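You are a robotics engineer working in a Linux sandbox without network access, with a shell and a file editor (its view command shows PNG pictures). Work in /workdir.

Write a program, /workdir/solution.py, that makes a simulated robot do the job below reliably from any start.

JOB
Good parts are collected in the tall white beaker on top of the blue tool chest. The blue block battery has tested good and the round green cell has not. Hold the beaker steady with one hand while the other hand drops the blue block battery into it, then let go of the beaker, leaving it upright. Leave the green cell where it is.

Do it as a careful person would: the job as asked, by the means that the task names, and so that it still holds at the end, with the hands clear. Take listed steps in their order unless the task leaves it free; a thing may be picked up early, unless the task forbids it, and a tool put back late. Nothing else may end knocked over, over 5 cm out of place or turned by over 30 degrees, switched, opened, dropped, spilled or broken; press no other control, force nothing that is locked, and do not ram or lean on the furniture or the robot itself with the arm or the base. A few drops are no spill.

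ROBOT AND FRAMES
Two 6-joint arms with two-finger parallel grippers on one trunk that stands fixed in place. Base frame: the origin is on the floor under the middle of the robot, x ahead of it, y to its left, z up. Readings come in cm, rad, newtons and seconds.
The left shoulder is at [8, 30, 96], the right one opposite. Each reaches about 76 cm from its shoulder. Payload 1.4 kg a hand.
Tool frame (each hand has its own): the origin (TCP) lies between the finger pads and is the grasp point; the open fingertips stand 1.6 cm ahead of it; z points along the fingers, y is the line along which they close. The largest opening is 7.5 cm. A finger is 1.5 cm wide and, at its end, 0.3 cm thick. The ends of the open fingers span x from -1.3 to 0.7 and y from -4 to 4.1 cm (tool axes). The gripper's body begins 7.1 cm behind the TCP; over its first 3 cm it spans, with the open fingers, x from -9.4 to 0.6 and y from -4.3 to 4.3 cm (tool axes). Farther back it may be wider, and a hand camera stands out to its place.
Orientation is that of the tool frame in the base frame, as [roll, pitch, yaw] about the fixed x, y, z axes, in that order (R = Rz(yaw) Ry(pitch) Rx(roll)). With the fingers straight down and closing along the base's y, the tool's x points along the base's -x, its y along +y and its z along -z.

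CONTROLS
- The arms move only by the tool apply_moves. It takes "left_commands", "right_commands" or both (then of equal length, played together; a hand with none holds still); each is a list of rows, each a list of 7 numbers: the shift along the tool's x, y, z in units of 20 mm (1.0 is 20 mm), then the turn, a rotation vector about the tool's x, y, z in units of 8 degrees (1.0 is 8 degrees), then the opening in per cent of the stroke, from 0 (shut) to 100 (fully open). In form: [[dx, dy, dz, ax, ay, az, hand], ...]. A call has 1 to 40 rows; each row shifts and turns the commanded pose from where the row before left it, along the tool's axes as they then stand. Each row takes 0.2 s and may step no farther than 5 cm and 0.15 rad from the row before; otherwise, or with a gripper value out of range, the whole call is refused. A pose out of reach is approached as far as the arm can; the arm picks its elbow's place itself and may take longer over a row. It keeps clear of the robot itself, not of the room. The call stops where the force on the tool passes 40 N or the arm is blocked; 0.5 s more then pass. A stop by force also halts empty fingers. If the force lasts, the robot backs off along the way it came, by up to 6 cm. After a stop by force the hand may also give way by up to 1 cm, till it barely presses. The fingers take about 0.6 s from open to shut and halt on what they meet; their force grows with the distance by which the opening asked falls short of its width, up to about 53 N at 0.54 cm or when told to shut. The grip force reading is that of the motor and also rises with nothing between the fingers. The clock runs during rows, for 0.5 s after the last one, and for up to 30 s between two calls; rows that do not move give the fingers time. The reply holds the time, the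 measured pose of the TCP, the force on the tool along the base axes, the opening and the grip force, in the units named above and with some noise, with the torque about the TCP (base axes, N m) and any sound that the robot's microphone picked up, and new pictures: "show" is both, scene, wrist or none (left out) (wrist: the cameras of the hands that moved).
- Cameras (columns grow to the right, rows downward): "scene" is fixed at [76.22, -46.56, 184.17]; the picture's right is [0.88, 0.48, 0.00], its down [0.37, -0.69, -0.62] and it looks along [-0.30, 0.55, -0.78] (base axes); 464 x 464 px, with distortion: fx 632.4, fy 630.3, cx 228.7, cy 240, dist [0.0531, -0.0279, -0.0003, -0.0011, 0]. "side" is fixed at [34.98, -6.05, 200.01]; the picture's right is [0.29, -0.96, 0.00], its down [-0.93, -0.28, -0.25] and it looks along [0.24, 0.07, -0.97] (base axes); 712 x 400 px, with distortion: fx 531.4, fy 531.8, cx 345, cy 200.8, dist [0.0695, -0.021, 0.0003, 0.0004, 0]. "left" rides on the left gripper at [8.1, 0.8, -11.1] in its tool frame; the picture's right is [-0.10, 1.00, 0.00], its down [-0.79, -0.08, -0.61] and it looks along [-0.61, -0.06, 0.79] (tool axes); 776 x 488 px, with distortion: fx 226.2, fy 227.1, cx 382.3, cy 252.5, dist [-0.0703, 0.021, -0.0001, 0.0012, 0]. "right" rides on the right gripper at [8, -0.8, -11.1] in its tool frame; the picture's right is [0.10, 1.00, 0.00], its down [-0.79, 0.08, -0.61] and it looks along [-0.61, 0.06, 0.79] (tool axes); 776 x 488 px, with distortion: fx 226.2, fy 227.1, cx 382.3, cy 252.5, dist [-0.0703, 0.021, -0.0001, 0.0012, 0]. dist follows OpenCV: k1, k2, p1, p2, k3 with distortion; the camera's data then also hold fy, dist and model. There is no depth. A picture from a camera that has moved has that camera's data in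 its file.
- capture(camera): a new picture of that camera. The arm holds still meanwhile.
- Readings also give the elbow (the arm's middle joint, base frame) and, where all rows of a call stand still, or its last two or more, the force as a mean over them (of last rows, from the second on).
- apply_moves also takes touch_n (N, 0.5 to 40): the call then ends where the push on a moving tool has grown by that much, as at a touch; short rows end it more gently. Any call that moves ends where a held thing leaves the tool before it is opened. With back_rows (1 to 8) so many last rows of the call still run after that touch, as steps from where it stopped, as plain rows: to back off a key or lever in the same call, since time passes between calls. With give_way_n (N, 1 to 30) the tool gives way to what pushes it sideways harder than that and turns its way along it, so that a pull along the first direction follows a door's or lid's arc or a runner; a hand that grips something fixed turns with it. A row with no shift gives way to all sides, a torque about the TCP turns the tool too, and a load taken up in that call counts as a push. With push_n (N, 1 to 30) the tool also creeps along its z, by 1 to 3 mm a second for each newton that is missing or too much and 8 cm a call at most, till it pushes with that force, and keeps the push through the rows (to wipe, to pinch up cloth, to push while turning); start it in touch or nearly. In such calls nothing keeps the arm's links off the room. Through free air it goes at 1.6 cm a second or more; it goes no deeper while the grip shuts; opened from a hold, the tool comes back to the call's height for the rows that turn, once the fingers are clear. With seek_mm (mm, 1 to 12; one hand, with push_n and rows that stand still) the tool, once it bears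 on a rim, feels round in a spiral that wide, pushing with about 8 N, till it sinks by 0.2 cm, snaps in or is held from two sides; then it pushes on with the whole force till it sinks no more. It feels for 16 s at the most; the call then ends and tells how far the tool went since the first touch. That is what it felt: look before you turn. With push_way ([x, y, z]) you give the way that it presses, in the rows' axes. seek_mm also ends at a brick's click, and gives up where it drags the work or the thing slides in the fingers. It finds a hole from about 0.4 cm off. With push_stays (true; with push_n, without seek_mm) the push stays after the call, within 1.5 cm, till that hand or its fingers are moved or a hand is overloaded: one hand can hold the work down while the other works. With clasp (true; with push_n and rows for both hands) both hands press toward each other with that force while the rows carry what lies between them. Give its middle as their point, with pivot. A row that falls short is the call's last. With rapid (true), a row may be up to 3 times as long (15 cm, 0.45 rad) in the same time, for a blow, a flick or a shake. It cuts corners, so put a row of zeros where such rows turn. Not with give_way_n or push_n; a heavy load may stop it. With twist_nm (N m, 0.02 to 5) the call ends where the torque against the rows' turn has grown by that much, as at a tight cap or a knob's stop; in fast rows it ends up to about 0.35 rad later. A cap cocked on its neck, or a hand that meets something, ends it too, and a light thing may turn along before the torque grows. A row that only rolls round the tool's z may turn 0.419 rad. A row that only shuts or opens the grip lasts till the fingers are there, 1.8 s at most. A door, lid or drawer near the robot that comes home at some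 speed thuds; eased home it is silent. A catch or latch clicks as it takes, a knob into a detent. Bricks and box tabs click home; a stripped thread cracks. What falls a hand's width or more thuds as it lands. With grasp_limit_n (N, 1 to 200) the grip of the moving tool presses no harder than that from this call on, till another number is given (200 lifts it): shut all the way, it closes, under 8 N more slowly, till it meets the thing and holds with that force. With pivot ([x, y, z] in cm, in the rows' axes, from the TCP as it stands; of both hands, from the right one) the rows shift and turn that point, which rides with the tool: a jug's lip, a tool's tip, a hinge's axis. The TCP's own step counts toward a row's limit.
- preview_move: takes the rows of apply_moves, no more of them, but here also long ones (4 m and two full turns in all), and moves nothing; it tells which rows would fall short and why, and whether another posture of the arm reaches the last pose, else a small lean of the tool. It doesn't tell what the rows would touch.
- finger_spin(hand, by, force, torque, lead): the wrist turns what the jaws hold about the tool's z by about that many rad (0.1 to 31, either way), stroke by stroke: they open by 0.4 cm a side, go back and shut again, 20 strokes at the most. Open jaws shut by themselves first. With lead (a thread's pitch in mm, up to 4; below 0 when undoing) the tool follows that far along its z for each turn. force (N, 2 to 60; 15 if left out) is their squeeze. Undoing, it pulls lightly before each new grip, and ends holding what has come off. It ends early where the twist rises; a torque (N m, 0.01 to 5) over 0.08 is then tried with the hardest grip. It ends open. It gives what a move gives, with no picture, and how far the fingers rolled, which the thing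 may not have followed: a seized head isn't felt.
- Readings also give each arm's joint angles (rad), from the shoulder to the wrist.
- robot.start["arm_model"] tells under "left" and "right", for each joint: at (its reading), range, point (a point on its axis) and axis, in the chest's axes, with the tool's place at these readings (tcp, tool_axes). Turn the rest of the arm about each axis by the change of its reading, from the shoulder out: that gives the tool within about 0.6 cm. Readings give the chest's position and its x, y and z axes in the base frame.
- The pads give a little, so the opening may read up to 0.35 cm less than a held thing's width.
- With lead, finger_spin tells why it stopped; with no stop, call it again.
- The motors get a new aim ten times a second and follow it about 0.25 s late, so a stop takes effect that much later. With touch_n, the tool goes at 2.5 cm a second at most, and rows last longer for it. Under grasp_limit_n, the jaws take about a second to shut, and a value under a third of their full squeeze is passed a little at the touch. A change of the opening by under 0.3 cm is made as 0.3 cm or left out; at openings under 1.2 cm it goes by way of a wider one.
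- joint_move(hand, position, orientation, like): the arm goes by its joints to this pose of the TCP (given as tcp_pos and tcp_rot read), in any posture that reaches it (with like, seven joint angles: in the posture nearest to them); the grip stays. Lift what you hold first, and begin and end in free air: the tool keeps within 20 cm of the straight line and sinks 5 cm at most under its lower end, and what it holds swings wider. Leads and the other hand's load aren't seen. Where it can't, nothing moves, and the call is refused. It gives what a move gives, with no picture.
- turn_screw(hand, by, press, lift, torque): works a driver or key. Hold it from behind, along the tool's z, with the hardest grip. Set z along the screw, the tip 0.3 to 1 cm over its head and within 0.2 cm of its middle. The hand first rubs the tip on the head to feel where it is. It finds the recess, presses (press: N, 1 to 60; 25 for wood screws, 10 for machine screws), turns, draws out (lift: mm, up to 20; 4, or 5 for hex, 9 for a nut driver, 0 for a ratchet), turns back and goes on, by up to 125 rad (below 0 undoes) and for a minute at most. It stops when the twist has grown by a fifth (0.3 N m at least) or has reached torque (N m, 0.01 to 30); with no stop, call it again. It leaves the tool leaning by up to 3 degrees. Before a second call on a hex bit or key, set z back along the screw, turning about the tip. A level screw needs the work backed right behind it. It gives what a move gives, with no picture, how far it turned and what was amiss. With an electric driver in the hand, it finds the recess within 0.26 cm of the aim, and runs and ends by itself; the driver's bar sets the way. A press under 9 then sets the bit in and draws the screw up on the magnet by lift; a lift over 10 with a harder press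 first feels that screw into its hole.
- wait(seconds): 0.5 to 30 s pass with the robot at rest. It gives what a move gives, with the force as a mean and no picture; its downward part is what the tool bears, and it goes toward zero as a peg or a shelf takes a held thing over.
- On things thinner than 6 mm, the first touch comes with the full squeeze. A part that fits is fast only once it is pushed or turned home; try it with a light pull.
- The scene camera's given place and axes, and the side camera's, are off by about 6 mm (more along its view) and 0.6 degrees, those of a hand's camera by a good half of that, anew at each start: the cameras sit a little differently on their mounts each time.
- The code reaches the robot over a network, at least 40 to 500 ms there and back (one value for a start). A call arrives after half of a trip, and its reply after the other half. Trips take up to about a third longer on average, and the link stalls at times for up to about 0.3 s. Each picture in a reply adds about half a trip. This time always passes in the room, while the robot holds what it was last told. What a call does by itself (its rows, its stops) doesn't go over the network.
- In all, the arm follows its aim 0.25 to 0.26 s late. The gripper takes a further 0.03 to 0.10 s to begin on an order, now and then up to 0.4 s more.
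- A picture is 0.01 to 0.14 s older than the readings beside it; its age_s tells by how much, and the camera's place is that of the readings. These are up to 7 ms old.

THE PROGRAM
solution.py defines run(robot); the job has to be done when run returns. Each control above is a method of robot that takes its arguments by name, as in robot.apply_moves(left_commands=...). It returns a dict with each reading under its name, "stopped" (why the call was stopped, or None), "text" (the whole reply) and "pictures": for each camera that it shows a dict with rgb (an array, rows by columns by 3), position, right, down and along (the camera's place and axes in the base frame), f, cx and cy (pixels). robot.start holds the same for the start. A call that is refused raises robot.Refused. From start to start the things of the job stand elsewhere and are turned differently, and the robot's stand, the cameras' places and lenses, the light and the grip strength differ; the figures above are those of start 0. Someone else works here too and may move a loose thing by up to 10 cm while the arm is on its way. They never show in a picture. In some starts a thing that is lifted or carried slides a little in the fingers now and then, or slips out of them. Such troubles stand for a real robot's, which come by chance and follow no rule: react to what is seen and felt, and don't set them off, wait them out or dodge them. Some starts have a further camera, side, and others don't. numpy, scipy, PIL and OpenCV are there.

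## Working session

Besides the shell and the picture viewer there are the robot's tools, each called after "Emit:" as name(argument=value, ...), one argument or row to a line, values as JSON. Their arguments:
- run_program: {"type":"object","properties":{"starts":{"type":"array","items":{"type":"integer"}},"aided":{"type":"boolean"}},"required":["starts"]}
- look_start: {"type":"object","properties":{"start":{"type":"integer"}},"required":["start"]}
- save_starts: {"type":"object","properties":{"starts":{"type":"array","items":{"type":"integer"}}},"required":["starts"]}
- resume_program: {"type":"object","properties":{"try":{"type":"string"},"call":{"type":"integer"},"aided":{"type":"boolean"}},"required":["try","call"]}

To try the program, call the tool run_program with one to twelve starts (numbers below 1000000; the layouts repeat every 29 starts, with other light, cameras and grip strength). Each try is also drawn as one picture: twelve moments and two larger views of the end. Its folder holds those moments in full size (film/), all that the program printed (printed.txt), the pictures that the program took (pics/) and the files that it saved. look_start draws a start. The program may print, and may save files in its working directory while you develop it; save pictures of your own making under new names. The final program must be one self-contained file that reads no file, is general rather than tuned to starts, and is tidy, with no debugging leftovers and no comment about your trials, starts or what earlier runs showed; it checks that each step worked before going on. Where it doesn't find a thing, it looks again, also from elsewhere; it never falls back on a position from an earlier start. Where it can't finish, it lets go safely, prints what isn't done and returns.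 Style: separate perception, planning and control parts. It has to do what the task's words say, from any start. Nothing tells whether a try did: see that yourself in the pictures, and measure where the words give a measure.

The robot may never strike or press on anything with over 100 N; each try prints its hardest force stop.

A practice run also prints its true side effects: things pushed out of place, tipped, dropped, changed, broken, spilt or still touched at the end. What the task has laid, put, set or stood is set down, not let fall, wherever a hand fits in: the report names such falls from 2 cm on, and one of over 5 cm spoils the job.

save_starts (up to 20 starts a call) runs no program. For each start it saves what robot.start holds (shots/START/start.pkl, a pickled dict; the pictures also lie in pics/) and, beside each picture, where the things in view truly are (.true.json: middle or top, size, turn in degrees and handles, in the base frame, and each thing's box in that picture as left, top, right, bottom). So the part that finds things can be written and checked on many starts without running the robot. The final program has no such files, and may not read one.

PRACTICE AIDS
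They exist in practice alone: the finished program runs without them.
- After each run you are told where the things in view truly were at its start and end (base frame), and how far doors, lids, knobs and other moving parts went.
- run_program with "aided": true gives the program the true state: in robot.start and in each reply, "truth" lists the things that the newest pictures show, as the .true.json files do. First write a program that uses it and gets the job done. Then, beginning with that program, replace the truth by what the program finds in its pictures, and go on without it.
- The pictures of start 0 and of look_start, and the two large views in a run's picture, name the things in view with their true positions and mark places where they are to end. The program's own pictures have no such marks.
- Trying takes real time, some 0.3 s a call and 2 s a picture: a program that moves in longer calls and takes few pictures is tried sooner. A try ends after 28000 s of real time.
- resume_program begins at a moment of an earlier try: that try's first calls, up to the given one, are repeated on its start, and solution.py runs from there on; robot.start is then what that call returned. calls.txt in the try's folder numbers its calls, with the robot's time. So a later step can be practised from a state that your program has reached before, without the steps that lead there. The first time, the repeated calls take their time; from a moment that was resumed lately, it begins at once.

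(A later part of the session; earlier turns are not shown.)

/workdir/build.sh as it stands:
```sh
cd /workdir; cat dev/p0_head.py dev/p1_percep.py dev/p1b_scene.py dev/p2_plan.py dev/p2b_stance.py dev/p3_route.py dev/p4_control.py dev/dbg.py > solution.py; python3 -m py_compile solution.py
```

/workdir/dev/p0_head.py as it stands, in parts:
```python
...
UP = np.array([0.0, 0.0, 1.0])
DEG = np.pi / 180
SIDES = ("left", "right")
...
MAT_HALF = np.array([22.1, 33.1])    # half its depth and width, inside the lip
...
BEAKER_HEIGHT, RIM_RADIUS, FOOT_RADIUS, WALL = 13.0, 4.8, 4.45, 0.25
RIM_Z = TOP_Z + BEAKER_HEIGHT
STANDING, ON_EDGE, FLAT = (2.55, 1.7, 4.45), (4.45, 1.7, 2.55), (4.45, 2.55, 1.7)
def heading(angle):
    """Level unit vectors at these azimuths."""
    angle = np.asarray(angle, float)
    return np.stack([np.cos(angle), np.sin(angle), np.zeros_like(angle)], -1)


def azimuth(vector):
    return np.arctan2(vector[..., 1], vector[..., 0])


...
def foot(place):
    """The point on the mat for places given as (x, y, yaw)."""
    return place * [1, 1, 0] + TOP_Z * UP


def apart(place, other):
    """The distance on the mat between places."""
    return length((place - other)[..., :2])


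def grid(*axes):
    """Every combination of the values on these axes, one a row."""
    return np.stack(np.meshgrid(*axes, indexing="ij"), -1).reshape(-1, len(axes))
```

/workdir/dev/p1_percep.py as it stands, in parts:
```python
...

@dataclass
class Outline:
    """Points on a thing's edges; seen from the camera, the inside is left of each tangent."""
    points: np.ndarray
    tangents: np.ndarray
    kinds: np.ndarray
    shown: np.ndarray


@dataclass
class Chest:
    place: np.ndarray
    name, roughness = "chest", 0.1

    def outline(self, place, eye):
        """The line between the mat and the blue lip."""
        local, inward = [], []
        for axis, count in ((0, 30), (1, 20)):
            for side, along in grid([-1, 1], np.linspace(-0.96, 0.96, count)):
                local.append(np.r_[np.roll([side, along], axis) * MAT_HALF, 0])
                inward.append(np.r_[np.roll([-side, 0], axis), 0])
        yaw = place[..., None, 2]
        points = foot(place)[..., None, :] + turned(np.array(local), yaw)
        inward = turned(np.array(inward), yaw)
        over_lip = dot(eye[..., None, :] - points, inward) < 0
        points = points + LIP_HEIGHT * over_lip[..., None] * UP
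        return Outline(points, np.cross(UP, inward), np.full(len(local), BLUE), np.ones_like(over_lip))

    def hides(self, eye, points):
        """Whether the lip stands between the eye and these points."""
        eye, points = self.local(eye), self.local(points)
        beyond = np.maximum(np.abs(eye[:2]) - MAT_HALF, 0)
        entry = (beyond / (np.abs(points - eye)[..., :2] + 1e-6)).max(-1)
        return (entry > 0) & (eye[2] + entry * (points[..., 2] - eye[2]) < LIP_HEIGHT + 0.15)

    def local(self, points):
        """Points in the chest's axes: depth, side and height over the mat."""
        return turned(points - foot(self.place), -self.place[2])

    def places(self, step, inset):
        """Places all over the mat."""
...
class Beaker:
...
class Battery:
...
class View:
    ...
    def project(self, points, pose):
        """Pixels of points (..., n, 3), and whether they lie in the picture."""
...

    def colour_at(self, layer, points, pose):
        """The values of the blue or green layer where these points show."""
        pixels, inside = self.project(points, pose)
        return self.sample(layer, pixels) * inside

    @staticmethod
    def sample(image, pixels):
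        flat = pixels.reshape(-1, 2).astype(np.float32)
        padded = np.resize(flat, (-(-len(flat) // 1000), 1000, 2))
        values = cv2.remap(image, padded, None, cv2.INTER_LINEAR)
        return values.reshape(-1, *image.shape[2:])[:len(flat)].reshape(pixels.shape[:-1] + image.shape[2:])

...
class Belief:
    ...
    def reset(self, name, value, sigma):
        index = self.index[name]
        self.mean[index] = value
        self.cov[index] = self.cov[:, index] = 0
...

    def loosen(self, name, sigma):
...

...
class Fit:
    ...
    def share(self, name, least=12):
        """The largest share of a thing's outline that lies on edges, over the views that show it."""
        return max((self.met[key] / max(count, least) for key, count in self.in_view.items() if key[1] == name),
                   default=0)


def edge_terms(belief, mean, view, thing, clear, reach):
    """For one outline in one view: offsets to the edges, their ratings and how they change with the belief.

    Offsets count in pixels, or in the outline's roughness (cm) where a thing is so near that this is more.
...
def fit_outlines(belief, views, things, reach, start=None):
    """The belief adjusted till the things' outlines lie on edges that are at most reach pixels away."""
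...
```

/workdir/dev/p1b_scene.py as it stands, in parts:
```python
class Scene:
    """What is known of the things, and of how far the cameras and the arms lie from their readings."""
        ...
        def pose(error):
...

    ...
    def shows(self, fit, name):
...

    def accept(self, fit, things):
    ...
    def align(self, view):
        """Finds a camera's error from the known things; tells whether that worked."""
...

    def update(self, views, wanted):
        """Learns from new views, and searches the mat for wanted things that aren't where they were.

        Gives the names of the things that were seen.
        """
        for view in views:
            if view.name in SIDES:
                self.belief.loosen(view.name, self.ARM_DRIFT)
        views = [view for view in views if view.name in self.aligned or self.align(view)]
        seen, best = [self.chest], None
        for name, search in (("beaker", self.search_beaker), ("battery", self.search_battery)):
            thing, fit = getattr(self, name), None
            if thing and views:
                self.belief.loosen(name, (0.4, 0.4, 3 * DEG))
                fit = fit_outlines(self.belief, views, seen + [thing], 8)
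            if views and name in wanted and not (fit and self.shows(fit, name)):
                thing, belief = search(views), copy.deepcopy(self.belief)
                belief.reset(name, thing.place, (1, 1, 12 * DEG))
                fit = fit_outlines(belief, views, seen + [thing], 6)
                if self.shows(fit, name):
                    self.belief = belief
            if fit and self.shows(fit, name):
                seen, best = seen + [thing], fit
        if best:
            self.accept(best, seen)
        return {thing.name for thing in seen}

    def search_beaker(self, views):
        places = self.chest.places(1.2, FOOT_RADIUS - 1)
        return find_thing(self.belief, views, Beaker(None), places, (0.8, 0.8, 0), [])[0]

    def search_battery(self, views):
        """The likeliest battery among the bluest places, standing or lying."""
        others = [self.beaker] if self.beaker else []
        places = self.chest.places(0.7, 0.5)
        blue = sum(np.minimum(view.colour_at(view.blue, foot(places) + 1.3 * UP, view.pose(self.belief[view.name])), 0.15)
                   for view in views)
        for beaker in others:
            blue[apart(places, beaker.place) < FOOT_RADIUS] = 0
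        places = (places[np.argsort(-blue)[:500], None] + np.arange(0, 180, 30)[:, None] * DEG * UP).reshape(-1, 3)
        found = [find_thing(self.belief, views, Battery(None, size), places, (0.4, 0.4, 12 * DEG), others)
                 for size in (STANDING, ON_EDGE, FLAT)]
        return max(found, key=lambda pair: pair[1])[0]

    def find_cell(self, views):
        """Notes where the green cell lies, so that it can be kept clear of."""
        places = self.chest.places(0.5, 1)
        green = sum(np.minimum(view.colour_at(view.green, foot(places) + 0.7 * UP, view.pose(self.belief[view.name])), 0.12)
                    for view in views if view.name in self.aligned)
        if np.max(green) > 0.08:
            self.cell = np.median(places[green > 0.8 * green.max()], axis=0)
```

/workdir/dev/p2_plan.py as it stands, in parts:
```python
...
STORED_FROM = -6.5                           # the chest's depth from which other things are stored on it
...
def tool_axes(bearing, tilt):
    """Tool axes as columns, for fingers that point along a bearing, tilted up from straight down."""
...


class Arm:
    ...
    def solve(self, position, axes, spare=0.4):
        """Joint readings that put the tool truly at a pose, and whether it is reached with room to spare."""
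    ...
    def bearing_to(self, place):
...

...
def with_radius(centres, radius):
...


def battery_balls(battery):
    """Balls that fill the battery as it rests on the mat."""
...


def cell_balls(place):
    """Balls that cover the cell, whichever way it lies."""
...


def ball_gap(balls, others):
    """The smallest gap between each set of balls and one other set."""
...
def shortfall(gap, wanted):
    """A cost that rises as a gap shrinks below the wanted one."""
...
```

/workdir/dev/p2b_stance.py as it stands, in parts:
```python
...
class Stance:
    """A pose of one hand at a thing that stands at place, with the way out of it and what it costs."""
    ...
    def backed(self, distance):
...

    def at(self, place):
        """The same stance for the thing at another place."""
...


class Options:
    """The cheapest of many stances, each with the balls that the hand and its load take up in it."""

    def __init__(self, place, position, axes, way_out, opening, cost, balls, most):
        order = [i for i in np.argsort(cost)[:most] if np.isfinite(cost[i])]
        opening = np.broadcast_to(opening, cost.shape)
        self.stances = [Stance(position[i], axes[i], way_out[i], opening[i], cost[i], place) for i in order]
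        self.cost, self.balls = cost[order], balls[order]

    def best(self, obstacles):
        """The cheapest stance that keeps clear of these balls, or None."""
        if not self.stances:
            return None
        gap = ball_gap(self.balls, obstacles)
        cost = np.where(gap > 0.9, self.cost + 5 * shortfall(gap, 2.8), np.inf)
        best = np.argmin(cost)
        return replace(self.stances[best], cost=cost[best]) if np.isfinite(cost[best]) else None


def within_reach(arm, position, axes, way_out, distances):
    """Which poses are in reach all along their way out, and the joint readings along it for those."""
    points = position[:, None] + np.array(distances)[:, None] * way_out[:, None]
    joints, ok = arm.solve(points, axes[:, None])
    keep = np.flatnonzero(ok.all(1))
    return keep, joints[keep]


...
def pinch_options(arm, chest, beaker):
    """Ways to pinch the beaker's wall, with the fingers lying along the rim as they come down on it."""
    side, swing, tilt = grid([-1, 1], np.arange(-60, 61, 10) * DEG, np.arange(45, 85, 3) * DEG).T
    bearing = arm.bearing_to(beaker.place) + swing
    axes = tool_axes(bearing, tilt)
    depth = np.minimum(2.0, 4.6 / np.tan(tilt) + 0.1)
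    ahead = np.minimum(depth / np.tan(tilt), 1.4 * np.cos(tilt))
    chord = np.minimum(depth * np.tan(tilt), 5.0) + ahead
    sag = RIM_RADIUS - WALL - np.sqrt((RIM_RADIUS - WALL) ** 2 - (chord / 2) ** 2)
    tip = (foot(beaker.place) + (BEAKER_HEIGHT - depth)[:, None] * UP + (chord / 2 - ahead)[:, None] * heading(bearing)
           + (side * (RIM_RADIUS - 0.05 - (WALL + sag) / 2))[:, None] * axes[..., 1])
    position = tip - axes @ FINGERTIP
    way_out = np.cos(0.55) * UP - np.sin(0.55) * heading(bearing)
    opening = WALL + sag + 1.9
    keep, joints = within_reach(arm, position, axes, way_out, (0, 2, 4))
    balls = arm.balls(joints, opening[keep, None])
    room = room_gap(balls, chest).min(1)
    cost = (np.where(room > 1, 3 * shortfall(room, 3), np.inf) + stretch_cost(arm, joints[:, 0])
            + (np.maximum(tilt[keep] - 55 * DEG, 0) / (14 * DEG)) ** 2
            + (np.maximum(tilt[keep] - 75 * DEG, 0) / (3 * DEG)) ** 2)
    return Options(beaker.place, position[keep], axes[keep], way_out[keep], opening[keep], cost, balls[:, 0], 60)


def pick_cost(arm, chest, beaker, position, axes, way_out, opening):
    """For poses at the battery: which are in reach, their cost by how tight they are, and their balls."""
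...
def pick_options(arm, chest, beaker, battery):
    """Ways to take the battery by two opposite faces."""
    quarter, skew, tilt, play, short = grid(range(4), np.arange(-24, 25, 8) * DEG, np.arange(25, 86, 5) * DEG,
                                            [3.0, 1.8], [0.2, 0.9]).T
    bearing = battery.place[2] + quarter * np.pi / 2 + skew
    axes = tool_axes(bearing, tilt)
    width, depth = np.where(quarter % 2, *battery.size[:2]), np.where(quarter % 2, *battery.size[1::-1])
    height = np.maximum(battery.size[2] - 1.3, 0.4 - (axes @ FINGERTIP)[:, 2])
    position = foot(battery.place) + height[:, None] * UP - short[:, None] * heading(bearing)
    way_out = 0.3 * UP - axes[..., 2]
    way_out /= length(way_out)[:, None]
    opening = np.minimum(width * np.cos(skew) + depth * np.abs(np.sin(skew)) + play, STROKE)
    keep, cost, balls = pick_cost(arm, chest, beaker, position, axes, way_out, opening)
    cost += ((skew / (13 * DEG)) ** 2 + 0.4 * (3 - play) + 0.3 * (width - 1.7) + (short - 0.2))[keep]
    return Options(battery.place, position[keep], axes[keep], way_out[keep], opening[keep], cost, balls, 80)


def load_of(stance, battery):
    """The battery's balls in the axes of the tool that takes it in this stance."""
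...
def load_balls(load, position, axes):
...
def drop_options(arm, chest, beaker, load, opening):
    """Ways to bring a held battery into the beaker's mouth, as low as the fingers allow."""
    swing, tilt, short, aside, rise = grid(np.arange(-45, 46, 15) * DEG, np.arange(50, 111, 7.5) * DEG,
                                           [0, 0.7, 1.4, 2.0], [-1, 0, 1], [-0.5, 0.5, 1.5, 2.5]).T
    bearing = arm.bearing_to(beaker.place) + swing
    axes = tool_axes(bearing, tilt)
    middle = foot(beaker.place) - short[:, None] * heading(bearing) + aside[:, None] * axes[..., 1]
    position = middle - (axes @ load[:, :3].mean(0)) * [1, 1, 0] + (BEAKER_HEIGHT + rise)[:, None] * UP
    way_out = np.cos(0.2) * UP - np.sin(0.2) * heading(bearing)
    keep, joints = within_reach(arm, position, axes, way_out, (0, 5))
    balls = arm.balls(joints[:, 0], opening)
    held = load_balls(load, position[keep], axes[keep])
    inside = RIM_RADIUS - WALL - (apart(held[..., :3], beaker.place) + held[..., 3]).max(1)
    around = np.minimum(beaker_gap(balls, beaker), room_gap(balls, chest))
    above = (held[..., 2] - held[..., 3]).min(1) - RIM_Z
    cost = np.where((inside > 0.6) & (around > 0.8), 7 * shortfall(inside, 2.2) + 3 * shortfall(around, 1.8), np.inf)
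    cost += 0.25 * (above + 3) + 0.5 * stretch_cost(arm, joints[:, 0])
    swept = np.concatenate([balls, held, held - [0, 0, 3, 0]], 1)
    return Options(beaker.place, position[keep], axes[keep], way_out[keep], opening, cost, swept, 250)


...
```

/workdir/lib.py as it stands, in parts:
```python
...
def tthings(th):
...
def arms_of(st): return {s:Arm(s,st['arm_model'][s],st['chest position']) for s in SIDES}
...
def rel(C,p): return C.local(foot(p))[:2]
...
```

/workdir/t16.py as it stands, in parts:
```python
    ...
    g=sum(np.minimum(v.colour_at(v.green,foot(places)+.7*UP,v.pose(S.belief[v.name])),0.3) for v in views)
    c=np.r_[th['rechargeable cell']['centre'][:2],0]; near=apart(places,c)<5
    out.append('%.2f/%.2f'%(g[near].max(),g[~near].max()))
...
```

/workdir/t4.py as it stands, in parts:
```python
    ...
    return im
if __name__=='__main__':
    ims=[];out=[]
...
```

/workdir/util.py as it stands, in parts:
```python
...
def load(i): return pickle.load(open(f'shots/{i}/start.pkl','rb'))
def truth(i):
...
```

```bash
cd /workdir && python3 - <<'E'
def sub(f,a,b):
    s=open(f).read(); assert s.count(a)==1,(f,a,s.count(a)); open(f,'w').write(s.replace(a,b))
f='dev/p1b_scene.py'
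s=open(f).read()
a=s.index('    def update(self'); b=s.index('    def search_beaker')
s=s[:a]+'''    def update(self, views, wanted):
        """Learns from new views, and searches the mat for wanted things that aren't where they were.

        Gives the names of the things that were seen, and of those whose place none of the views shows.
        """
        for view in views:
            if view.name in SIDES:
                self.belief.loosen(view.name, self.ARM_DRIFT)
        views = [view for view in views if view.name in self.aligned or self.align(view)]
        seen, hidden, best = [self.chest], set(), None
        for name, search in (("beaker", self.search_beaker), ("battery", self.search_battery)):
            thing, fit = getattr(self, name), None
            if thing and views:
                self.belief.loosen(name, (0.4, 0.4, 3 * DEG))
                fit = fit_outlines(self.belief, views, seen + [thing], 8)
            if not (fit and fit.covers(name)):
                hidden.add(name)
            if views and name in wanted and not (fit and self.shows(fit, name)):
                thing, belief = search(views), copy.deepcopy(self.belief)
                belief.reset(name, thing.place, (1, 1, 12 * DEG))
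                fit = fit_outlines(belief, views, seen + [thing], 6)
                if self.shows(fit, name):
                    self.belief = belief
            if fit and self.shows(fit, name):
                seen, best = seen + [thing], fit
        if best:
            self.accept(best, seen)
        return {thing.name for thing in seen}, hidden

'''+s[b:]
open(f,'w').write(s)
sub(f,'''        return max(found, key=lambda pair: pair[1])[0]
''','''        known = self.battery.size if self.battery else STANDING
        return max(found, key=lambda pair: pair[1] * (1.25 if pair[0].size == known else 1))[0]
''')
sub(f,'''        """The likeliest battery among the bluest places, standing or lying."""''','''        """The likeliest battery among the bluest places; in doubt it rests on the same face as before."""''')
a=open(f).read(); i=a.index('    def find_cell'); j=a.index('# =====')
a=a[:i]+'''    def find_cell(self, views):
        """Notes where the green cell lies, so that it can be kept clear of."""
        places = self.chest.places(0.5, 1)
        green = sum(np.clip(self.colour(view, view.green, foot(places) + 0.7 * UP) - 0.07, 0, 0.06)
                    for view in views if view.name in self.aligned)
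        if np.max(green) > 0.03:
            self.cell = np.median(places[green > 0.8 * green.max()], axis=0)

    def colour(self, view, layer, points):
        """The values of a view's blue or green layer where these points show."""
        pixels, inside = view.project(points, view.pose(self.belief[view.name]))
        return view.sample(layer, pixels) * inside


'''+a[j:]
open(f,'w').write(a)
sub(f,'''        blue = sum(np.minimum(view.colour_at(view.blue, foot(places) + 1.3 * UP, view.pose(self.belief[view.name])), 0.15)
                   for view in views)
''','''        blue = sum(np.minimum(self.colour(view, view.blue, foot(places) + 1.3 * UP), 0.15) for view in views)
''')
f='dev/p1_percep.py'
sub(f,'''    def colour_at(self, layer, points, pose):
        """The values of the blue or green layer where these points show."""
        pixels, inside = self.project(points, pose)
        return self.sample(layer, pixels) * inside

''','')
sub(f,'''                   default=0)
''','''                   default=0)

    def covers(self, name, least=16):
        """Whether some view has enough of a thing's outline in sight to tell if it is there."""
        return any(count >= least for key, count in self.in_view.items() if key[1] == name)
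''')

f='dev/p2b_stance.py'
s=open(f).read()
s=s[:s.index('@dataclass\nclass Plan')]
a=s.index('class Options:'); b=s.index('def within_reach')
s=s[:a]+'''class Options:
    """Stances from the cheapest on, each with the balls that the hand and its load take up in it."""

    def __init__(self, place, position, axes, way_out, opening, cost, balls):
        order = np.argsort(cost)[:np.isfinite(cost).sum()]
        opening = np.broadcast_to(opening, cost.shape)
        self.stances = [Stance(position[i], axes[i], way_out[i], opening[i], cost[i], place) for i in order]
        self.cost, self.balls = cost[order], balls[order]

    def best(self, obstacles, ceiling=np.inf):
        """The cheapest stance that keeps clear of these balls and costs less than the ceiling, or None."""
        best = None
        for first in range(0, len(self.stances), 100):
            if self.cost[first] >= ceiling:
                break
            gap = ball_gap(self.balls[first:first + 100], obstacles)
            cost = np.where(gap > 0.6, self.cost[first:first + 100] + 6 * shortfall(gap, 2.4), np.inf)
            if cost.min() < ceiling:
                best, ceiling = replace(self.stances[first + cost.argmin()], cost=cost.min()), cost.min()
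        return best


'''+s[b:]
open(f,'w').write(s)
sub(f,'''    """Ways to pinch the beaker's wall, with the fingers lying along the rim as they come down on it."""
    side, swing, tilt = grid([-1, 1], np.arange(-60, 61, 10) * DEG, np.arange(45, 85, 3) * DEG).T
''','''    """Ways to pinch the beaker's wall on the arm's own side, with the fingers lying along the rim."""
    swing, tilt = grid(np.arange(-60, 61, 10) * DEG, np.arange(45, 85, 3) * DEG).T
''')
sub(f,'(side * (RIM_RADIUS','(arm.mirror * (RIM_RADIUS')
sub(f,'''    return Options(beaker.place, position[keep], axes[keep], way_out[keep], opening[keep], cost, balls[:, 0], 60)
''','''    cost[((swing[keep, None] == swing[keep]) & (cost[:, None] > cost)).any(1)] = np.inf
    return Options(beaker.place, position[keep], axes[keep], way_out[keep], opening[keep], cost, balls[:, 0])
''')
sub(f,'''    cost += ((skew / (13 * DEG)) ** 2 + 0.4 * (3 - play) + 0.3 * (width - 1.7) + (short - 0.2))[keep]
    return Options(battery.place, position[keep], axes[keep], way_out[keep], opening[keep], cost, balls, 80)
''','''    cost += ((skew / (13 * DEG)) ** 2 + 0.4 * (3 - play) + 0.3 * (width - 1.7) + (short - 0.2)
             + 3 * shortfall(tilt, 60 * DEG) + (np.maximum(tilt - 70 * DEG, 0) / (12 * DEG)) ** 2)[keep]
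    return Options(battery.place, position[keep], axes[keep], way_out[keep], opening[keep], cost, balls)
''')
sub(f,'''    swing, tilt, short, aside, rise = grid(np.arange(-45, 46, 15) * DEG, np.arange(50, 111, 7.5) * DEG,
                                           [0, 0.7, 1.4, 2.0], [-1, 0, 1], [-0.5, 0.5, 1.5, 2.5]).T
''','''    swing, tilt, short, aside, rise = grid(np.arange(-45, 46, 15) * DEG, np.arange(45, 110, 9) * DEG, [0, 0.7, 1.4, 2.0],
                                           arm.mirror * np.array([-0.6, 0, 0.6, 1.2]), [-0.5, 0.5, 1.5, 2.5]).T
''')
sub(f,'''    swept = np.concatenate([balls, held, held - [0, 0, 3, 0]], 1)
    return Options(beaker.place, position[keep], axes[keep], way_out[keep], opening, cost, swept, 250)
''','''    swept = np.concatenate([balls, held, held - [0, 0, 3, 0]], 1)
    return Options(beaker.place, position[keep], axes[keep], way_out[keep], opening, cost, swept)
''')
open(f,'a').write('''@dataclass
class Plan:
    """Who holds the beaker and how, and what that hand has to move first, if anything."""
    holder: str
    pinch: Stance
    balls: np.ndarray           # what the holding arm takes up
    cost: float
    shift: tuple = None         # the stances in which it takes the beaker and sets it down
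    relay: tuple = None         # the stances in which it takes the battery and sets it down


def other(side):
    return SIDES[1 - SIDES.index(side)]


def cheapest(choices):
    return min(filter(None, choices), key=lambda choice: choice.cost, default=None)


def cost_of(choice):
    return choice.cost if choice else np.inf


class Planner:
    """Chooses the hands' roles and stances for the things as they stand."""
    RELAY_COST, SHIFT_COST = 4.0, 8.0
    RELEASE_PLAY = 1.1          # how far the fingers open beyond the battery to drop it

    def __init__(self, scene):
        self.arms, self.chest, self.beaker, self.battery = scene.arms, scene.chest, scene.beaker, scene.battery
        self.cell = cell_balls(scene.cell)

    def plan(self):
        """The cheapest plan; things are moved about first only where the job is awkward as they stand."""
        holds = [self.hold(side, self.beaker) for side in SIDES]
        best = self.best_with_pick(holds)
        if cost_of(best) > self.SHIFT_COST + 5:
            best = cheapest([best, self.best_with_pick([self.hold_after_shift(side) for side in SIDES])])
        return best

    def best_with_pick(self, holds):
        """The cheapest of these holds once the cost of getting the battery into the other hand is added."""
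        holds, best = sorted(filter(None, holds), key=cost_of), None
        for hold in holds:
            pick = self.pick(other(hold.holder), hold.balls, Beaker(hold.pinch.place))
            best = cheapest([best, pick and replace(hold, cost=hold.cost + pick.cost)])
        for hold in holds:
            if hold.cost + self.RELAY_COST + 1 < cost_of(best):
                best = cheapest([best, self.with_relay(hold)])
        return best

    def pick(self, side, obstacles, beaker=None, battery=None):
        options = pick_options(self.arms[side], self.chest, beaker or self.beaker, battery or self.battery)
        return options.best(np.vstack([obstacles, self.cell]))

    def drop(self, side, load, width, obstacles):
        return drop_options(self.arms[side], self.chest, self.beaker, load, width + self.RELEASE_PLAY).best(obstacles)

    def hold(self, side, beaker, tries=8):
        """The best way for one hand to hold the beaker and leave room for the other to drop the battery in."""
        pinches = pinch_options(self.arms[side], self.chest, beaker)
        if not pinches.stances:
            return None
        usual = Stance(foot(np.zeros(3)) + 3.2 * UP, tool_axes(np.pi / 2, 60 * DEG), UP, 0, 0, np.zeros(3))
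        drops = drop_options(self.arms[other(side)], self.chest, beaker, load_of(usual, Battery(np.zeros(3))),
                             STANDING[0] + self.RELEASE_PLAY)
        best = None
        for pinch, balls in zip(pinches.stances[:tries], pinches.balls):
            drop = drops.best(balls, cost_of(best) - pinch.cost)
            if drop and ball_gap(balls, battery_balls(self.battery)) > 1:
                best = Plan(side, pinch, balls, pinch.cost + drop.cost)
        return best

    def hold_after_shift(self, side):
        """The best hold after this hand has moved the beaker a little, toward the other hand."""
        arm, around = self.arms[side], np.vstack([battery_balls(self.battery), self.cell])
        toward = self.arms[other(side)].bearing_to(self.beaker.place) + np.pi
        pinch = pinch_options(arm, self.chest, self.beaker).best(around)
        best = None
        for distance, turn in grid([3.0, 4.2, 7.0, 10.0], np.array([0, -30, 30, -60, 60]) * DEG) if pinch else []:
            cost = self.SHIFT_COST + pinch.cost + 0.3 * distance + 6 * (distance > 5)
            down = pinch.at(self.beaker.place + distance * heading(toward + turn))
            depths = self.chest.local(foot(np.array([pinch.place, down.place])))[:, :2]
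            way = with_radius(foot(np.linspace(pinch.place, down.place, 5)) + UP, FOOT_RADIUS)
            if (cost + 3 < cost_of(best) and (np.abs(depths[1]) < MAT_HALF - FOOT_RADIUS - 0.7).all()
                    and depths[1, 0] < max(STORED_FROM - FOOT_RADIUS, depths[0, 0]) and ball_gap(way, around) > 0.8
                    and arm.solve(*down.backed(4))[1] and arm.solve(*down.backed(0))[1]):
                hold = self.hold(side, Beaker(down.place), 3)
                best = cheapest([best, hold and replace(hold, cost=hold.cost + cost, shift=(pinch, down))])
        return best

    def with_relay(self, hold):
        """A hold before which that hand sets the battery down where the other hand can take it."""
        beaker, dropper = Beaker(hold.pinch.place), self.arms[other(hold.holder)]
        pick = self.pick(hold.holder, self.cell, beaker)
        if not pick:
            return None

        def promise(down):
            off_square = (down.place[2] - dropper.bearing_to(down.place) + np.pi / 4) % (np.pi / 2) - np.pi / 4
            return (down.cost + 3 * off_square ** 2 + (max(apart(down.place, dropper.base) - 58, 0) / 7) ** 2
                    + 4 * shortfall(apart(down.place, beaker.place), 16))

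        best, tried = None, []
        for down in sorted(self.set_downs(hold.holder, pick, beaker), key=promise):
            if len(tried) < 12 and all(apart(down.place, place) > 3 for place in tried):
                tried.append(down.place)
                again = self.pick(dropper.side, hold.balls, beaker, replace(self.battery, place=down.place))
                cost = hold.cost + self.RELAY_COST + pick.cost + down.cost + cost_of(again)
                if cost < cost_of(best):
                    best = replace(hold, cost=cost, relay=(pick, down))
        return best

    def set_downs(self, side, pick, beaker):
        """Ways for a hand that took the battery in this stance to set it down on the open front of the mat."""
        arm, places = self.arms[side], self.chest.places(2.0, 2.5)
        places = places[(self.chest.local(foot(places))[:, 0] < STORED_FROM - 3.5)
                        & (ball_gap(with_radius(foot(places)[:, None] + UP, 3.5), self.cell) > 0)
                        & (apart(places, beaker.place) > RIM_RADIUS + 3.5)]
        stances = [pick.at(np.r_[place[:2], arm.bearing_to(place) + swing + pick.place[2] - azimuth(pick.axes[:, 2])])
                   for place in places for swing in np.arange(-45, 46, 15) * DEG]
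        parts = (np.array([getattr(stance, name) for stance in stances])
                 for name in ("position", "axes", "way_out", "opening"))
        keep, cost, balls = pick_cost(arm, self.chest, beaker, *parts)
        return [replace(stances[i], cost=value + 0.03 * apart(stances[i].place, pick.place))
                for i, value, gap in zip(keep, cost, ball_gap(balls, self.cell)) if np.isfinite(value) and gap > 1]


''')
E
cat > t13.py <<'E'
from lib import *
def desc(st,arm): return 'tilt %2.0f sw %3.0f c %.1f'%(np.arccos(-st.axes[2,2])/DEG,((azimuth(st.axes[:,2])-arm.bearing_to(st.place)+np.pi)%(2*np.pi)-np.pi)/DEG,st.cost)
def scene_of(i):
    st=load(i); th=truth(i); S=Scene(arms_of(st)); S.chest,S.beaker,S.battery=tthings(th); S.cell=np.r_[th['rechargeable cell']['centre'][:2],0]; return S
def show(i,S):
    t=time.time(); P=Planner(S); p=P.plan(); t=time.time()-t
    if not p: print(i,'NO PLAN',round(t,1),flush=True); return
    o=''; A=S.arms[p.holder]; D=S.arms[other(p.holder)]
    if p.relay: o=f'RELAY pick {desc(p.relay[0],A)} down {rel(S.chest,p.relay[1].place)} {desc(p.relay[1],A)}'; P.battery=replace(P.battery,place=p.relay[1].place)
    if p.shift: o+=f' SHIFT {p.shift[1].place-p.shift[0].place}'; P.beaker=Beaker(p.shift[1].place)
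    hb=A.balls(A.solve(*p.pinch.backed(0))[0],0.5); pk=P.pick(D.side,hb); w=pk and (2.55 if abs(pk.axes[:,1]@heading(P.battery.place[2]))>.7 else 1.7); dr=pk and P.drop(D.side,load_of(pk,P.battery),w,hb)
    x=''
    if dr:
        ld=load_of(pk,P.battery); held=load_balls(ld,dr.position,dr.axes); x='h %.1f in %.1f gap %.1f'%(dr.position[2]-RIM_Z,RIM_RADIUS-WALL-(apart(held[:,:3],P.beaker.place)+held[:,3]).max(),ball_gap(D.balls(D.solve(*dr.backed(0))[0],dr.opening),hb))
    print(i,p.holder,'%.1f'%p.cost,'| pinch',desc(p.pinch,A),'| pick',pk and desc(pk,D),w,'| drop',dr and desc(dr,D),x,o,'(%.1fs)'%t,flush=True)
if __name__=='__main__':
    for i in eval(sys.argv[1]): show(i,scene_of(i))
E
(python3 t13.py "range(0,15)" > /tmp/a.txt 2>&1 & python3 t13.py "range(15,29)" > /tmp/b.txt 2>&1; wait; cat /tmp/a.txt /tmp/b.txt)
```

```text
Traceback (most recent call last):
  File "/workdir/t13.py", line 17, in <module>
    for i in eval(sys.argv[1]): show(i,scene_of(i))
                                ~~~~^^^^^^^^^^^^^^^
  File "/workdir/t13.py", line 11, in show
    hb=A.balls(A.solve(*p.pinch.backed(0))[0],0.5); pk=P.pick(D.side,hb); w=pk and (2.55 if abs(pk.axes[:,1]@heading(P.battery.place[2]))>.7 else 1.7); dr=pk and P.drop(D.side,load_of(pk,P.battery),w,hb)
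                                                                                                                                                                  ~~~~~~^^^^^^^^^^^^^^^^^^^^^^^^^^^^^^^^^^^
TypeError: Planner.drop() takes 4 positional arguments but 5 were given
Traceback (most recent call last):
  File "/workdir/t13.py", line 17, in <module>
    for i in eval(sys.argv[1]): show(i,scene_of(i))
                                ~~~~^^^^^^^^^^^^^^^
  File "/workdir/t13.py", line 10, in show
    if p.shift: o+=f' SHIFT {p.shift[1].place-p.shift[0].place}'; P.beaker=Beaker(p.shift[1].place)
                                              ^^^^^^^^^^^^^^^^
AttributeError: 'str' object has no attribute 'place'. Did you mean: 'replace'?Traceback (most recent call last):
  File "<stdin>", line 42, in <module>
ValueError: substring not found
```

```bash
cd /workdir && python3 - <<'E'
def sub(f,a,b):
    s=open(f).read(); assert s.count(a)==1,(f,a,s.count(a)); open(f,'w').write(s.replace(a,b))
f='dev/p1b_scene.py'
a=open(f).read(); i=a.index('    def find_cell')
a=a[:i]+'''    def find_cell(self, views):
        """Notes where the green cell lies, so that it can be kept clear of."""
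        places = self.chest.places(0.5, 1)
        green = sum(np.clip(self.colour(view, view.green, foot(places) + 0.7 * UP) - 0.07, 0, 0.06)
                    for view in views if view.name in self.aligned)
        if np.max(green) > 0.03:
            self.cell = np.median(places[green > 0.8 * green.max()], axis=0)

    def colour(self, view, layer, points):
        """The values of a view's blue or green layer where these points show."""
        pixels, inside = view.project(points, view.pose(self.belief[view.name]))
        return view.sample(layer, pixels) * inside


'''
open(f,'w').write(a)
sub(f,'''        blue = sum(np.minimum(view.colour_at(view.blue, foot(places) + 1.3 * UP, view.pose(self.belief[view.name])), 0.15)
                   for view in views)
''','''        blue = sum(np.minimum(self.colour(view, view.blue, foot(places) + 1.3 * UP), 0.15) for view in views)
''')
f='dev/p1_percep.py'
sub(f,'''    def colour_at(self, layer, points, pose):
        """The values of the blue or green layer where these points show."""
        pixels, inside = self.project(points, pose)
        return self.sample(layer, pixels) * inside

''','')
sub(f,'''                   default=0)
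''','''                   default=0)

    def covers(self, name, least=16):
        """Whether some view has enough of a thing's outline in sight to tell if it is there."""
        return any(count >= least for key, count in self.in_view.items() if key[1] == name)
''')

f='dev/p2b_stance.py'
s=open(f).read()
s=s[:s.index('@dataclass\nclass Plan')]
a=s.index('class Options:'); b=s.index('def within_reach')
s=s[:a]+'''class Options:
    """Stances from the cheapest on, each with the balls that the hand and its load take up in it."""

    def __init__(self, place, position, axes, way_out, opening, cost, balls):
        order = np.argsort(cost)[:np.isfinite(cost).sum()]
        opening = np.broadcast_to(opening, cost.shape)
        self.stances = [Stance(position[i], axes[i], way_out[i], opening[i], cost[i], place) for i in order]
        self.cost, self.balls = cost[order], balls[order]

    def best(self, obstacles, ceiling=np.inf):
        """The cheapest stance that keeps clear of these balls and costs less than the ceiling, or None."""
        best = None
        for first in range(0, len(self.stances), 100):
            if self.cost[first] >= ceiling:
                break
            gap = ball_gap(self.balls[first:first + 100], obstacles)
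            cost = np.where(gap > 0.6, self.cost[first:first + 100] + 6 * shortfall(gap, 2.4), np.inf)
            if cost.min() < ceiling:
                best, ceiling = replace(self.stances[first + cost.argmin()], cost=cost.min()), cost.min()
        return best


'''+s[b:]
open(f,'w').write(s)
sub(f,'''    """Ways to pinch the beaker's wall, with the fingers lying along the rim as they come down on it."""
    side, swing, tilt = grid([-1, 1], np.arange(-60, 61, 10) * DEG, np.arange(45, 85, 3) * DEG).T
''','''    """Ways to pinch the beaker's wall on the arm's own side, with the fingers lying along the rim."""
    swing, tilt = grid(np.arange(-60, 61, 10) * DEG, np.arange(45, 85, 3) * DEG).T
''')
sub(f,'(side * (RIM_RADIUS','(arm.mirror * (RIM_RADIUS')
sub(f,'''    return Options(beaker.place, position[keep], axes[keep], way_out[keep], opening[keep], cost, balls[:, 0], 60)
''','''    cost[((swing[keep, None] == swing[keep]) & (cost[:, None] > cost)).any(1)] = np.inf
    return Options(beaker.place, position[keep], axes[keep], way_out[keep], opening[keep], cost, balls[:, 0])
''')
sub(f,'''    cost += ((skew / (13 * DEG)) ** 2 + 0.4 * (3 - play) + 0.3 * (width - 1.7) + (short - 0.2))[keep]
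    return Options(battery.place, position[keep], axes[keep], way_out[keep], opening[keep], cost, balls, 80)
''','''    cost += ((skew / (13 * DEG)) ** 2 + 0.4 * (3 - play) + 0.3 * (width - 1.7) + (short - 0.2)
             + 3 * shortfall(tilt, 60 * DEG) + (np.maximum(tilt - 70 * DEG, 0) / (12 * DEG)) ** 2)[keep]
    return Options(battery.place, position[keep], axes[keep], way_out[keep], opening[keep], cost, balls)
''')
sub(f,'''    swing, tilt, short, aside, rise = grid(np.arange(-45, 46, 15) * DEG, np.arange(50, 111, 7.5) * DEG,
                                           [0, 0.7, 1.4, 2.0], [-1, 0, 1], [-0.5, 0.5, 1.5, 2.5]).T
''','''    swing, tilt, short, aside, rise = grid(np.arange(-45, 46, 15) * DEG, np.arange(45, 110, 9) * DEG, [0, 0.7, 1.4, 2.0],
                                           arm.mirror * np.array([-0.6, 0, 0.6, 1.2]), [-0.5, 0.5, 1.5, 2.5]).T
''')
sub(f,'opening, cost, swept, 250)','opening, cost, swept)')
open(f,'a').write('''@dataclass
class Plan:
    """Who holds the beaker and how, and what that hand has to move first, if anything."""
    holder: str
    pinch: Stance
    balls: np.ndarray           # what the holding arm takes up
    cost: float
    shift: tuple = None         # the stances in which it takes the beaker and sets it down
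    relay: tuple = None         # the stances in which it takes the battery and sets it down


def other(side):
    return SIDES[1 - SIDES.index(side)]


def cost_of(choice):
    return choice.cost if choice else np.inf


def cheapest(choices):
    return min(choices, key=cost_of)


class Planner:
    """Chooses the hands' roles and stances for the things as they stand."""
    RELAY_COST, SHIFT_COST = 4.0, 8.0
    RELEASE_PLAY = 1.1          # how far the fingers open beyond the battery to drop it

    def __init__(self, scene):
        self.arms, self.chest, self.beaker, self.battery = scene.arms, scene.chest, scene.beaker, scene.battery
        self.cell = cell_balls(scene.cell)

    def plan(self):
        """The cheapest plan; things are moved about first only where the job is awkward as they stand."""
        best = self.best_with_pick([self.hold(side, self.beaker) for side in SIDES])
        if cost_of(best) > self.SHIFT_COST + 5:
            best = cheapest([best, self.best_with_pick([self.hold_after_shift(side) for side in SIDES])])
        return best

    def best_with_pick(self, holds):
        """The cheapest of these holds once the cost of getting the battery into the other hand is added."""
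        holds, best = sorted(filter(None, holds), key=cost_of), None
        for hold in holds:
            pick = self.pick(other(hold.holder), hold.balls, Beaker(hold.pinch.place))
            best = cheapest([best, pick and replace(hold, cost=hold.cost + pick.cost)])
        for hold in holds:
            if hold.cost + self.RELAY_COST + 1 < cost_of(best):
                best = cheapest([best, self.with_relay(hold)])
        return best

    def pick(self, side, obstacles, beaker=None, battery=None):
        options = pick_options(self.arms[side], self.chest, beaker or self.beaker, battery or self.battery)
        return options.best(np.vstack([obstacles, self.cell]))

    def drop(self, side, load, width, obstacles):
        return drop_options(self.arms[side], self.chest, self.beaker, load, width + self.RELEASE_PLAY).best(obstacles)

    def hold(self, side, beaker, tries=8):
        """The best way for one hand to hold the beaker and leave room for the other to drop the battery in."""
        pinches = pinch_options(self.arms[side], self.chest, beaker)
        if not pinches.stances:
            return None
        usual = Stance(foot(np.zeros(3)) + 3.2 * UP, tool_axes(np.pi / 2, 60 * DEG), UP, 0, 0, np.zeros(3))
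        drops = drop_options(self.arms[other(side)], self.chest, beaker, load_of(usual, Battery(np.zeros(3))),
                             STANDING[0] + self.RELEASE_PLAY)
        best = None
        for pinch, balls in zip(pinches.stances[:tries], pinches.balls):
            drop = drops.best(balls, cost_of(best) - pinch.cost)
            if drop and ball_gap(balls, battery_balls(self.battery)) > 1:
                best = Plan(side, pinch, balls, pinch.cost + drop.cost)
        return best

    def hold_after_shift(self, side):
        """The best hold after this hand has moved the beaker a little, toward the other hand."""
        arm, around = self.arms[side], np.vstack([battery_balls(self.battery), self.cell])
        toward = self.arms[other(side)].bearing_to(self.beaker.place) + np.pi
        pinch = pinch_options(arm, self.chest, self.beaker).best(around)
        best = None
        for distance, turn in grid([3.0, 4.2, 7.0, 10.0], np.array([0, -30, 30, -60, 60]) * DEG) if pinch else []:
            cost = self.SHIFT_COST + pinch.cost + 0.3 * distance + 6 * (distance > 5)
            down = pinch.at(self.beaker.place + distance * heading(toward + turn))
            depths = self.chest.local(foot(np.array([pinch.place, down.place])))[:, :2]
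            way = with_radius(foot(np.linspace(pinch.place, down.place, 5)) + UP, FOOT_RADIUS)
            if (cost + 3 < cost_of(best) and (np.abs(depths[1]) < MAT_HALF - FOOT_RADIUS - 0.7).all()
                    and depths[1, 0] < max(STORED_FROM - FOOT_RADIUS, depths[0, 0]) and ball_gap(way, around) > 0.8
                    and arm.solve(*down.backed(4))[1] and arm.solve(*down.backed(0))[1]):
                hold = self.hold(side, Beaker(down.place), 3)
                best = cheapest([best, hold and replace(hold, cost=hold.cost + cost, shift=(pinch, down))])
        return best

    def with_relay(self, hold):
        """A hold before which that hand sets the battery down where the other hand can take it."""
        beaker, dropper = Beaker(hold.pinch.place), self.arms[other(hold.holder)]
        pick = self.pick(hold.holder, self.cell, beaker)
        if not pick:
            return None

        def promise(down):
            off_square = (down.place[2] - dropper.bearing_to(down.place) + np.pi / 4) % (np.pi / 2) - np.pi / 4
            return (down.cost + 3 * off_square ** 2 + (max(apart(down.place, dropper.base) - 58, 0) / 7) ** 2
                    + 4 * shortfall(apart(down.place, beaker.place), 16))

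        best, tried = None, []
        for down in sorted(self.set_downs(hold.holder, pick, beaker), key=promise):
            if len(tried) < 12 and all(apart(down.place, place) > 3 for place in tried):
                tried.append(down.place)
                again = self.pick(dropper.side, hold.balls, beaker, replace(self.battery, place=down.place))
                cost = hold.cost + self.RELAY_COST + pick.cost + down.cost + cost_of(again)
                if cost < cost_of(best):
                    best = replace(hold, cost=cost, relay=(pick, down))
        return best

    def set_downs(self, side, pick, beaker):
        """Ways for a hand that took the battery in this stance to set it down on the open front of the mat."""
        arm, places = self.arms[side], self.chest.places(2.0, 2.5)
        places = places[(self.chest.local(foot(places))[:, 0] < STORED_FROM - 3.5)
                        & (ball_gap(with_radius(foot(places)[:, None] + UP, 3.5), self.cell) > 0)
                        & (apart(places, beaker.place) > RIM_RADIUS + 3.5)]
        stances = [pick.at(np.r_[place[:2], arm.bearing_to(place) + swing + pick.place[2] - azimuth(pick.axes[:, 2])])
                   for place in places for swing in np.arange(-45, 46, 15) * DEG]
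        parts = (np.array([getattr(stance, name) for stance in stances])
                 for name in ("position", "axes", "way_out", "opening"))
        keep, cost, balls = pick_cost(arm, self.chest, beaker, *parts)
        return [replace(stances[i], cost=value + 0.03 * apart(stances[i].place, pick.place))
                for i, value, gap in zip(keep, cost, ball_gap(balls, self.cell)) if np.isfinite(value) and gap > 1]


''')
E
(python3 t13.py "range(0,15)" > /tmp/a.txt 2>&1 & python3 t13.py "range(15,29)" > /tmp/b.txt 2>&1; wait; cat /tmp/a.txt /tmp/b.txt)
```

```text
0 left 4.6 | pinch tilt 60 sw   0 c 0.3 | pick tilt 50 sw   6 c 1.8 2.55 | drop tilt 81 sw  30 c 1.2 h 1.5 in 2.0 gap 1.8  (1.0s)
1 left 3.6 | pinch tilt 66 sw   0 c 0.7 | pick tilt 50 sw  40 c 0.2 1.7 | drop tilt 72 sw  15 c 1.1 h 1.5 in 1.7 gap 1.8  (1.0s)
2 left 2.8 | pinch tilt 63 sw   0 c 0.5 | pick tilt 55 sw  10 c 0.0 1.7 | drop tilt 72 sw  15 c 1.0 h 1.5 in 1.8 gap 1.8  (1.1s)
3 left 8.6 | pinch tilt 78 sw   0 c 4.0 | pick tilt 70 sw   7 c 2.4 2.55 | drop tilt 72 sw  45 c 0.7 h 1.5 in 1.9 gap 2.5  (2.5s)
4 left 9.9 | pinch tilt 66 sw   0 c 0.8 | pick tilt 50 sw  29 c 6.5 1.7 | drop tilt 72 sw  15 c 1.0 h 1.5 in 1.8 gap 2.2  (2.0s)
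5 right 8.1 | pinch tilt 57 sw  20 c 0.1 | pick tilt 60 sw  16 c 0.0 1.7 | drop tilt 81 sw   0 c 1.0 h 1.5 in 1.8 gap 2.1 RELAY pick tilt 65 sw  20 c 0.4 down [-19.6 -10.6] tilt 65 sw -45 c 0.9 (2.4s)
6 left 5.6 | pinch tilt 75 sw   0 c 2.2 | pick tilt 50 sw  14 c 0.6 1.7 | drop tilt 72 sw  15 c 1.1 h 1.5 in 1.8 gap 1.8  (0.9s)
7 left 0.7 | pinch tilt 51 sw -10 c 0.0 | pick tilt 45 sw   5 c 0.2 1.7 | drop tilt 63 sw  30 c 0.6 h 1.5 in 1.9 gap 2.0  (1.1s)
8 left 2.5 | pinch tilt 57 sw -10 c 0.1 | pick tilt 55 sw   9 c 1.6 2.55 | drop tilt 72 sw  30 c 0.5 h 1.5 in 2.3 gap 2.4  (1.2s)
9 right 9.6 | pinch tilt 63 sw  10 c 0.4 | pick tilt 60 sw -18 c 0.3 2.55 | drop tilt 90 sw -15 c 1.8 h 2.5 in 1.7 gap 1.5 RELAY pick tilt 60 sw   1 c 0.0 down [-19.6  -2.6] tilt 60 sw  15 c 0.9 (1.3s)
10 right 11.0 | pinch tilt 72 sw  20 c 1.8 | pick tilt 75 sw  30 c 1.7 2.55 | drop tilt 108 sw   0 c 3.6 h 2.5 in 1.2 gap 1.4  (0.1s)
11 left 2.3 | pinch tilt 60 sw   0 c 0.4 | pick tilt 65 sw -24 c 0.1 1.7 | drop tilt 72 sw  30 c 0.5 h 1.5 in 2.0 gap 2.1  (1.3s)
12 left 0.7 | pinch tilt 45 sw -20 c 0.0 | pick tilt 45 sw   7 c 0.2 1.7 | drop tilt 63 sw  15 c 0.6 h 1.5 in 1.9 gap 2.0  (1.2s)
13 left 7.4 | pinch tilt 72 sw -10 c 1.8 | pick tilt 55 sw  41 c 2.7 2.55 | drop tilt 72 sw  30 c 0.8 h 1.5 in 2.3 gap 2.4  (0.9s)
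14 left 8.2 | pinch tilt 75 sw   0 c 2.3 | pick tilt 60 sw -45 c 0.2 1.7 | drop tilt 90 sw   0 c 1.7 h 2.5 in 1.9 gap 1.4  (0.2s)
15 left 22.5 | pinch tilt 45 sw   0 c 0.0 | pick tilt 70 sw  13 c 1.2 1.7 | drop tilt 99 sw   0 c 1.3 h 2.5 in 1.9 gap 2.0  SHIFT [-9.05 -4.26  0.  ] (0.9s)
16 left 13.0 | pinch tilt 45 sw -30 c 0.1 | pick tilt 75 sw  -5 c 0.2 1.7 | drop tilt 90 sw   0 c 0.9 h 2.5 in 1.9 gap 2.0 RELAY pick tilt 40 sw -28 c 5.4 down [-19.6 -12.6] tilt 40 sw -15 c 0.8 (0.6s)
17 left 4.3 | pinch tilt 69 sw   0 c 1.3 | pick tilt 45 sw  -3 c 1.0 2.55 | drop tilt 63 sw  45 c 0.6 h 1.5 in 2.2 gap 2.1  (1.4s)
18 left 3.2 | pinch tilt 63 sw   0 c 0.4 | pick tilt 55 sw  56 c 1.4 1.7 | drop tilt 63 sw  45 c 0.7 h 0.5 in 2.1 gap 2.0  (1.3s)
19 left 1.3 | pinch tilt 57 sw -20 c 0.1 | pick tilt 55 sw  48 c 0.2 1.7 | drop tilt 72 sw  15 c 0.6 h 1.5 in 1.9 gap 2.3  (1.3s)
20 left 4.6 | pinch tilt 72 sw   0 c 1.7 | pick tilt 60 sw  22 c 0.1 1.7 | drop tilt 72 sw  30 c 0.8 h 1.5 in 1.9 gap 1.9  (1.4s)
21 left 1.6 | pinch tilt 57 sw -10 c 0.1 | pick tilt 60 sw -20 c 0.3 2.55 | drop tilt 72 sw  30 c 0.4 h 1.5 in 2.4 gap 2.2  (1.3s)
22 left 2.3 | pinch tilt 57 sw -20 c 0.1 | pick tilt 50 sw  15 c 0.5 1.7 | drop tilt 72 sw   0 c 0.8 h 1.5 in 1.8 gap 1.8  (1.1s)
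23 left 2.0 | pinch tilt 63 sw   0 c 0.5 | pick tilt 55 sw -40 c 0.2 1.7 | drop tilt 63 sw  45 c 0.6 h 1.5 in 2.0 gap 2.2  (1.4s)
24 left 0.7 | pinch tilt 45 sw -10 c 0.0 | pick tilt 55 sw  52 c 0.2 1.7 | drop tilt 63 sw  30 c 0.5 h 1.5 in 2.1 gap 2.0  (1.1s)
25 left 4.2 | pinch tilt 66 sw   0 c 0.7 | pick tilt 75 sw -17 c 0.9 2.55 | drop tilt 81 sw  45 c 0.9 h 2.5 in 1.8 gap 2.4  (1.2s)
26 right 16.1 | pinch tilt 78 sw   0 c 3.9 | pick tilt 65 sw  -4 c 0.3 2.55 | drop tilt 99 sw   0 c 3.1 h 2.5 in 1.3 gap 1.5 RELAY pick tilt 60 sw  -1 c 0.0 down [-19.6 -12.6] tilt 60 sw  30 c 0.7 (2.4s)
27 left 15.2 | pinch tilt 45 sw   0 c 0.0 | pick tilt 70 sw  -1 c 0.3 2.55 | drop tilt 99 sw   0 c 3.1 h 2.5 in 1.1 gap 1.6  SHIFT [-2.33 -3.49  0.  ] (0.7s)
28 left 12.9 | pinch tilt 81 sw  10 c 7.8 | pick tilt 60 sw  -4 c 0.0 1.7 | drop tilt 90 sw  15 c 1.5 h 2.5 in 1.9 gap 1.6  (0.4s)
```

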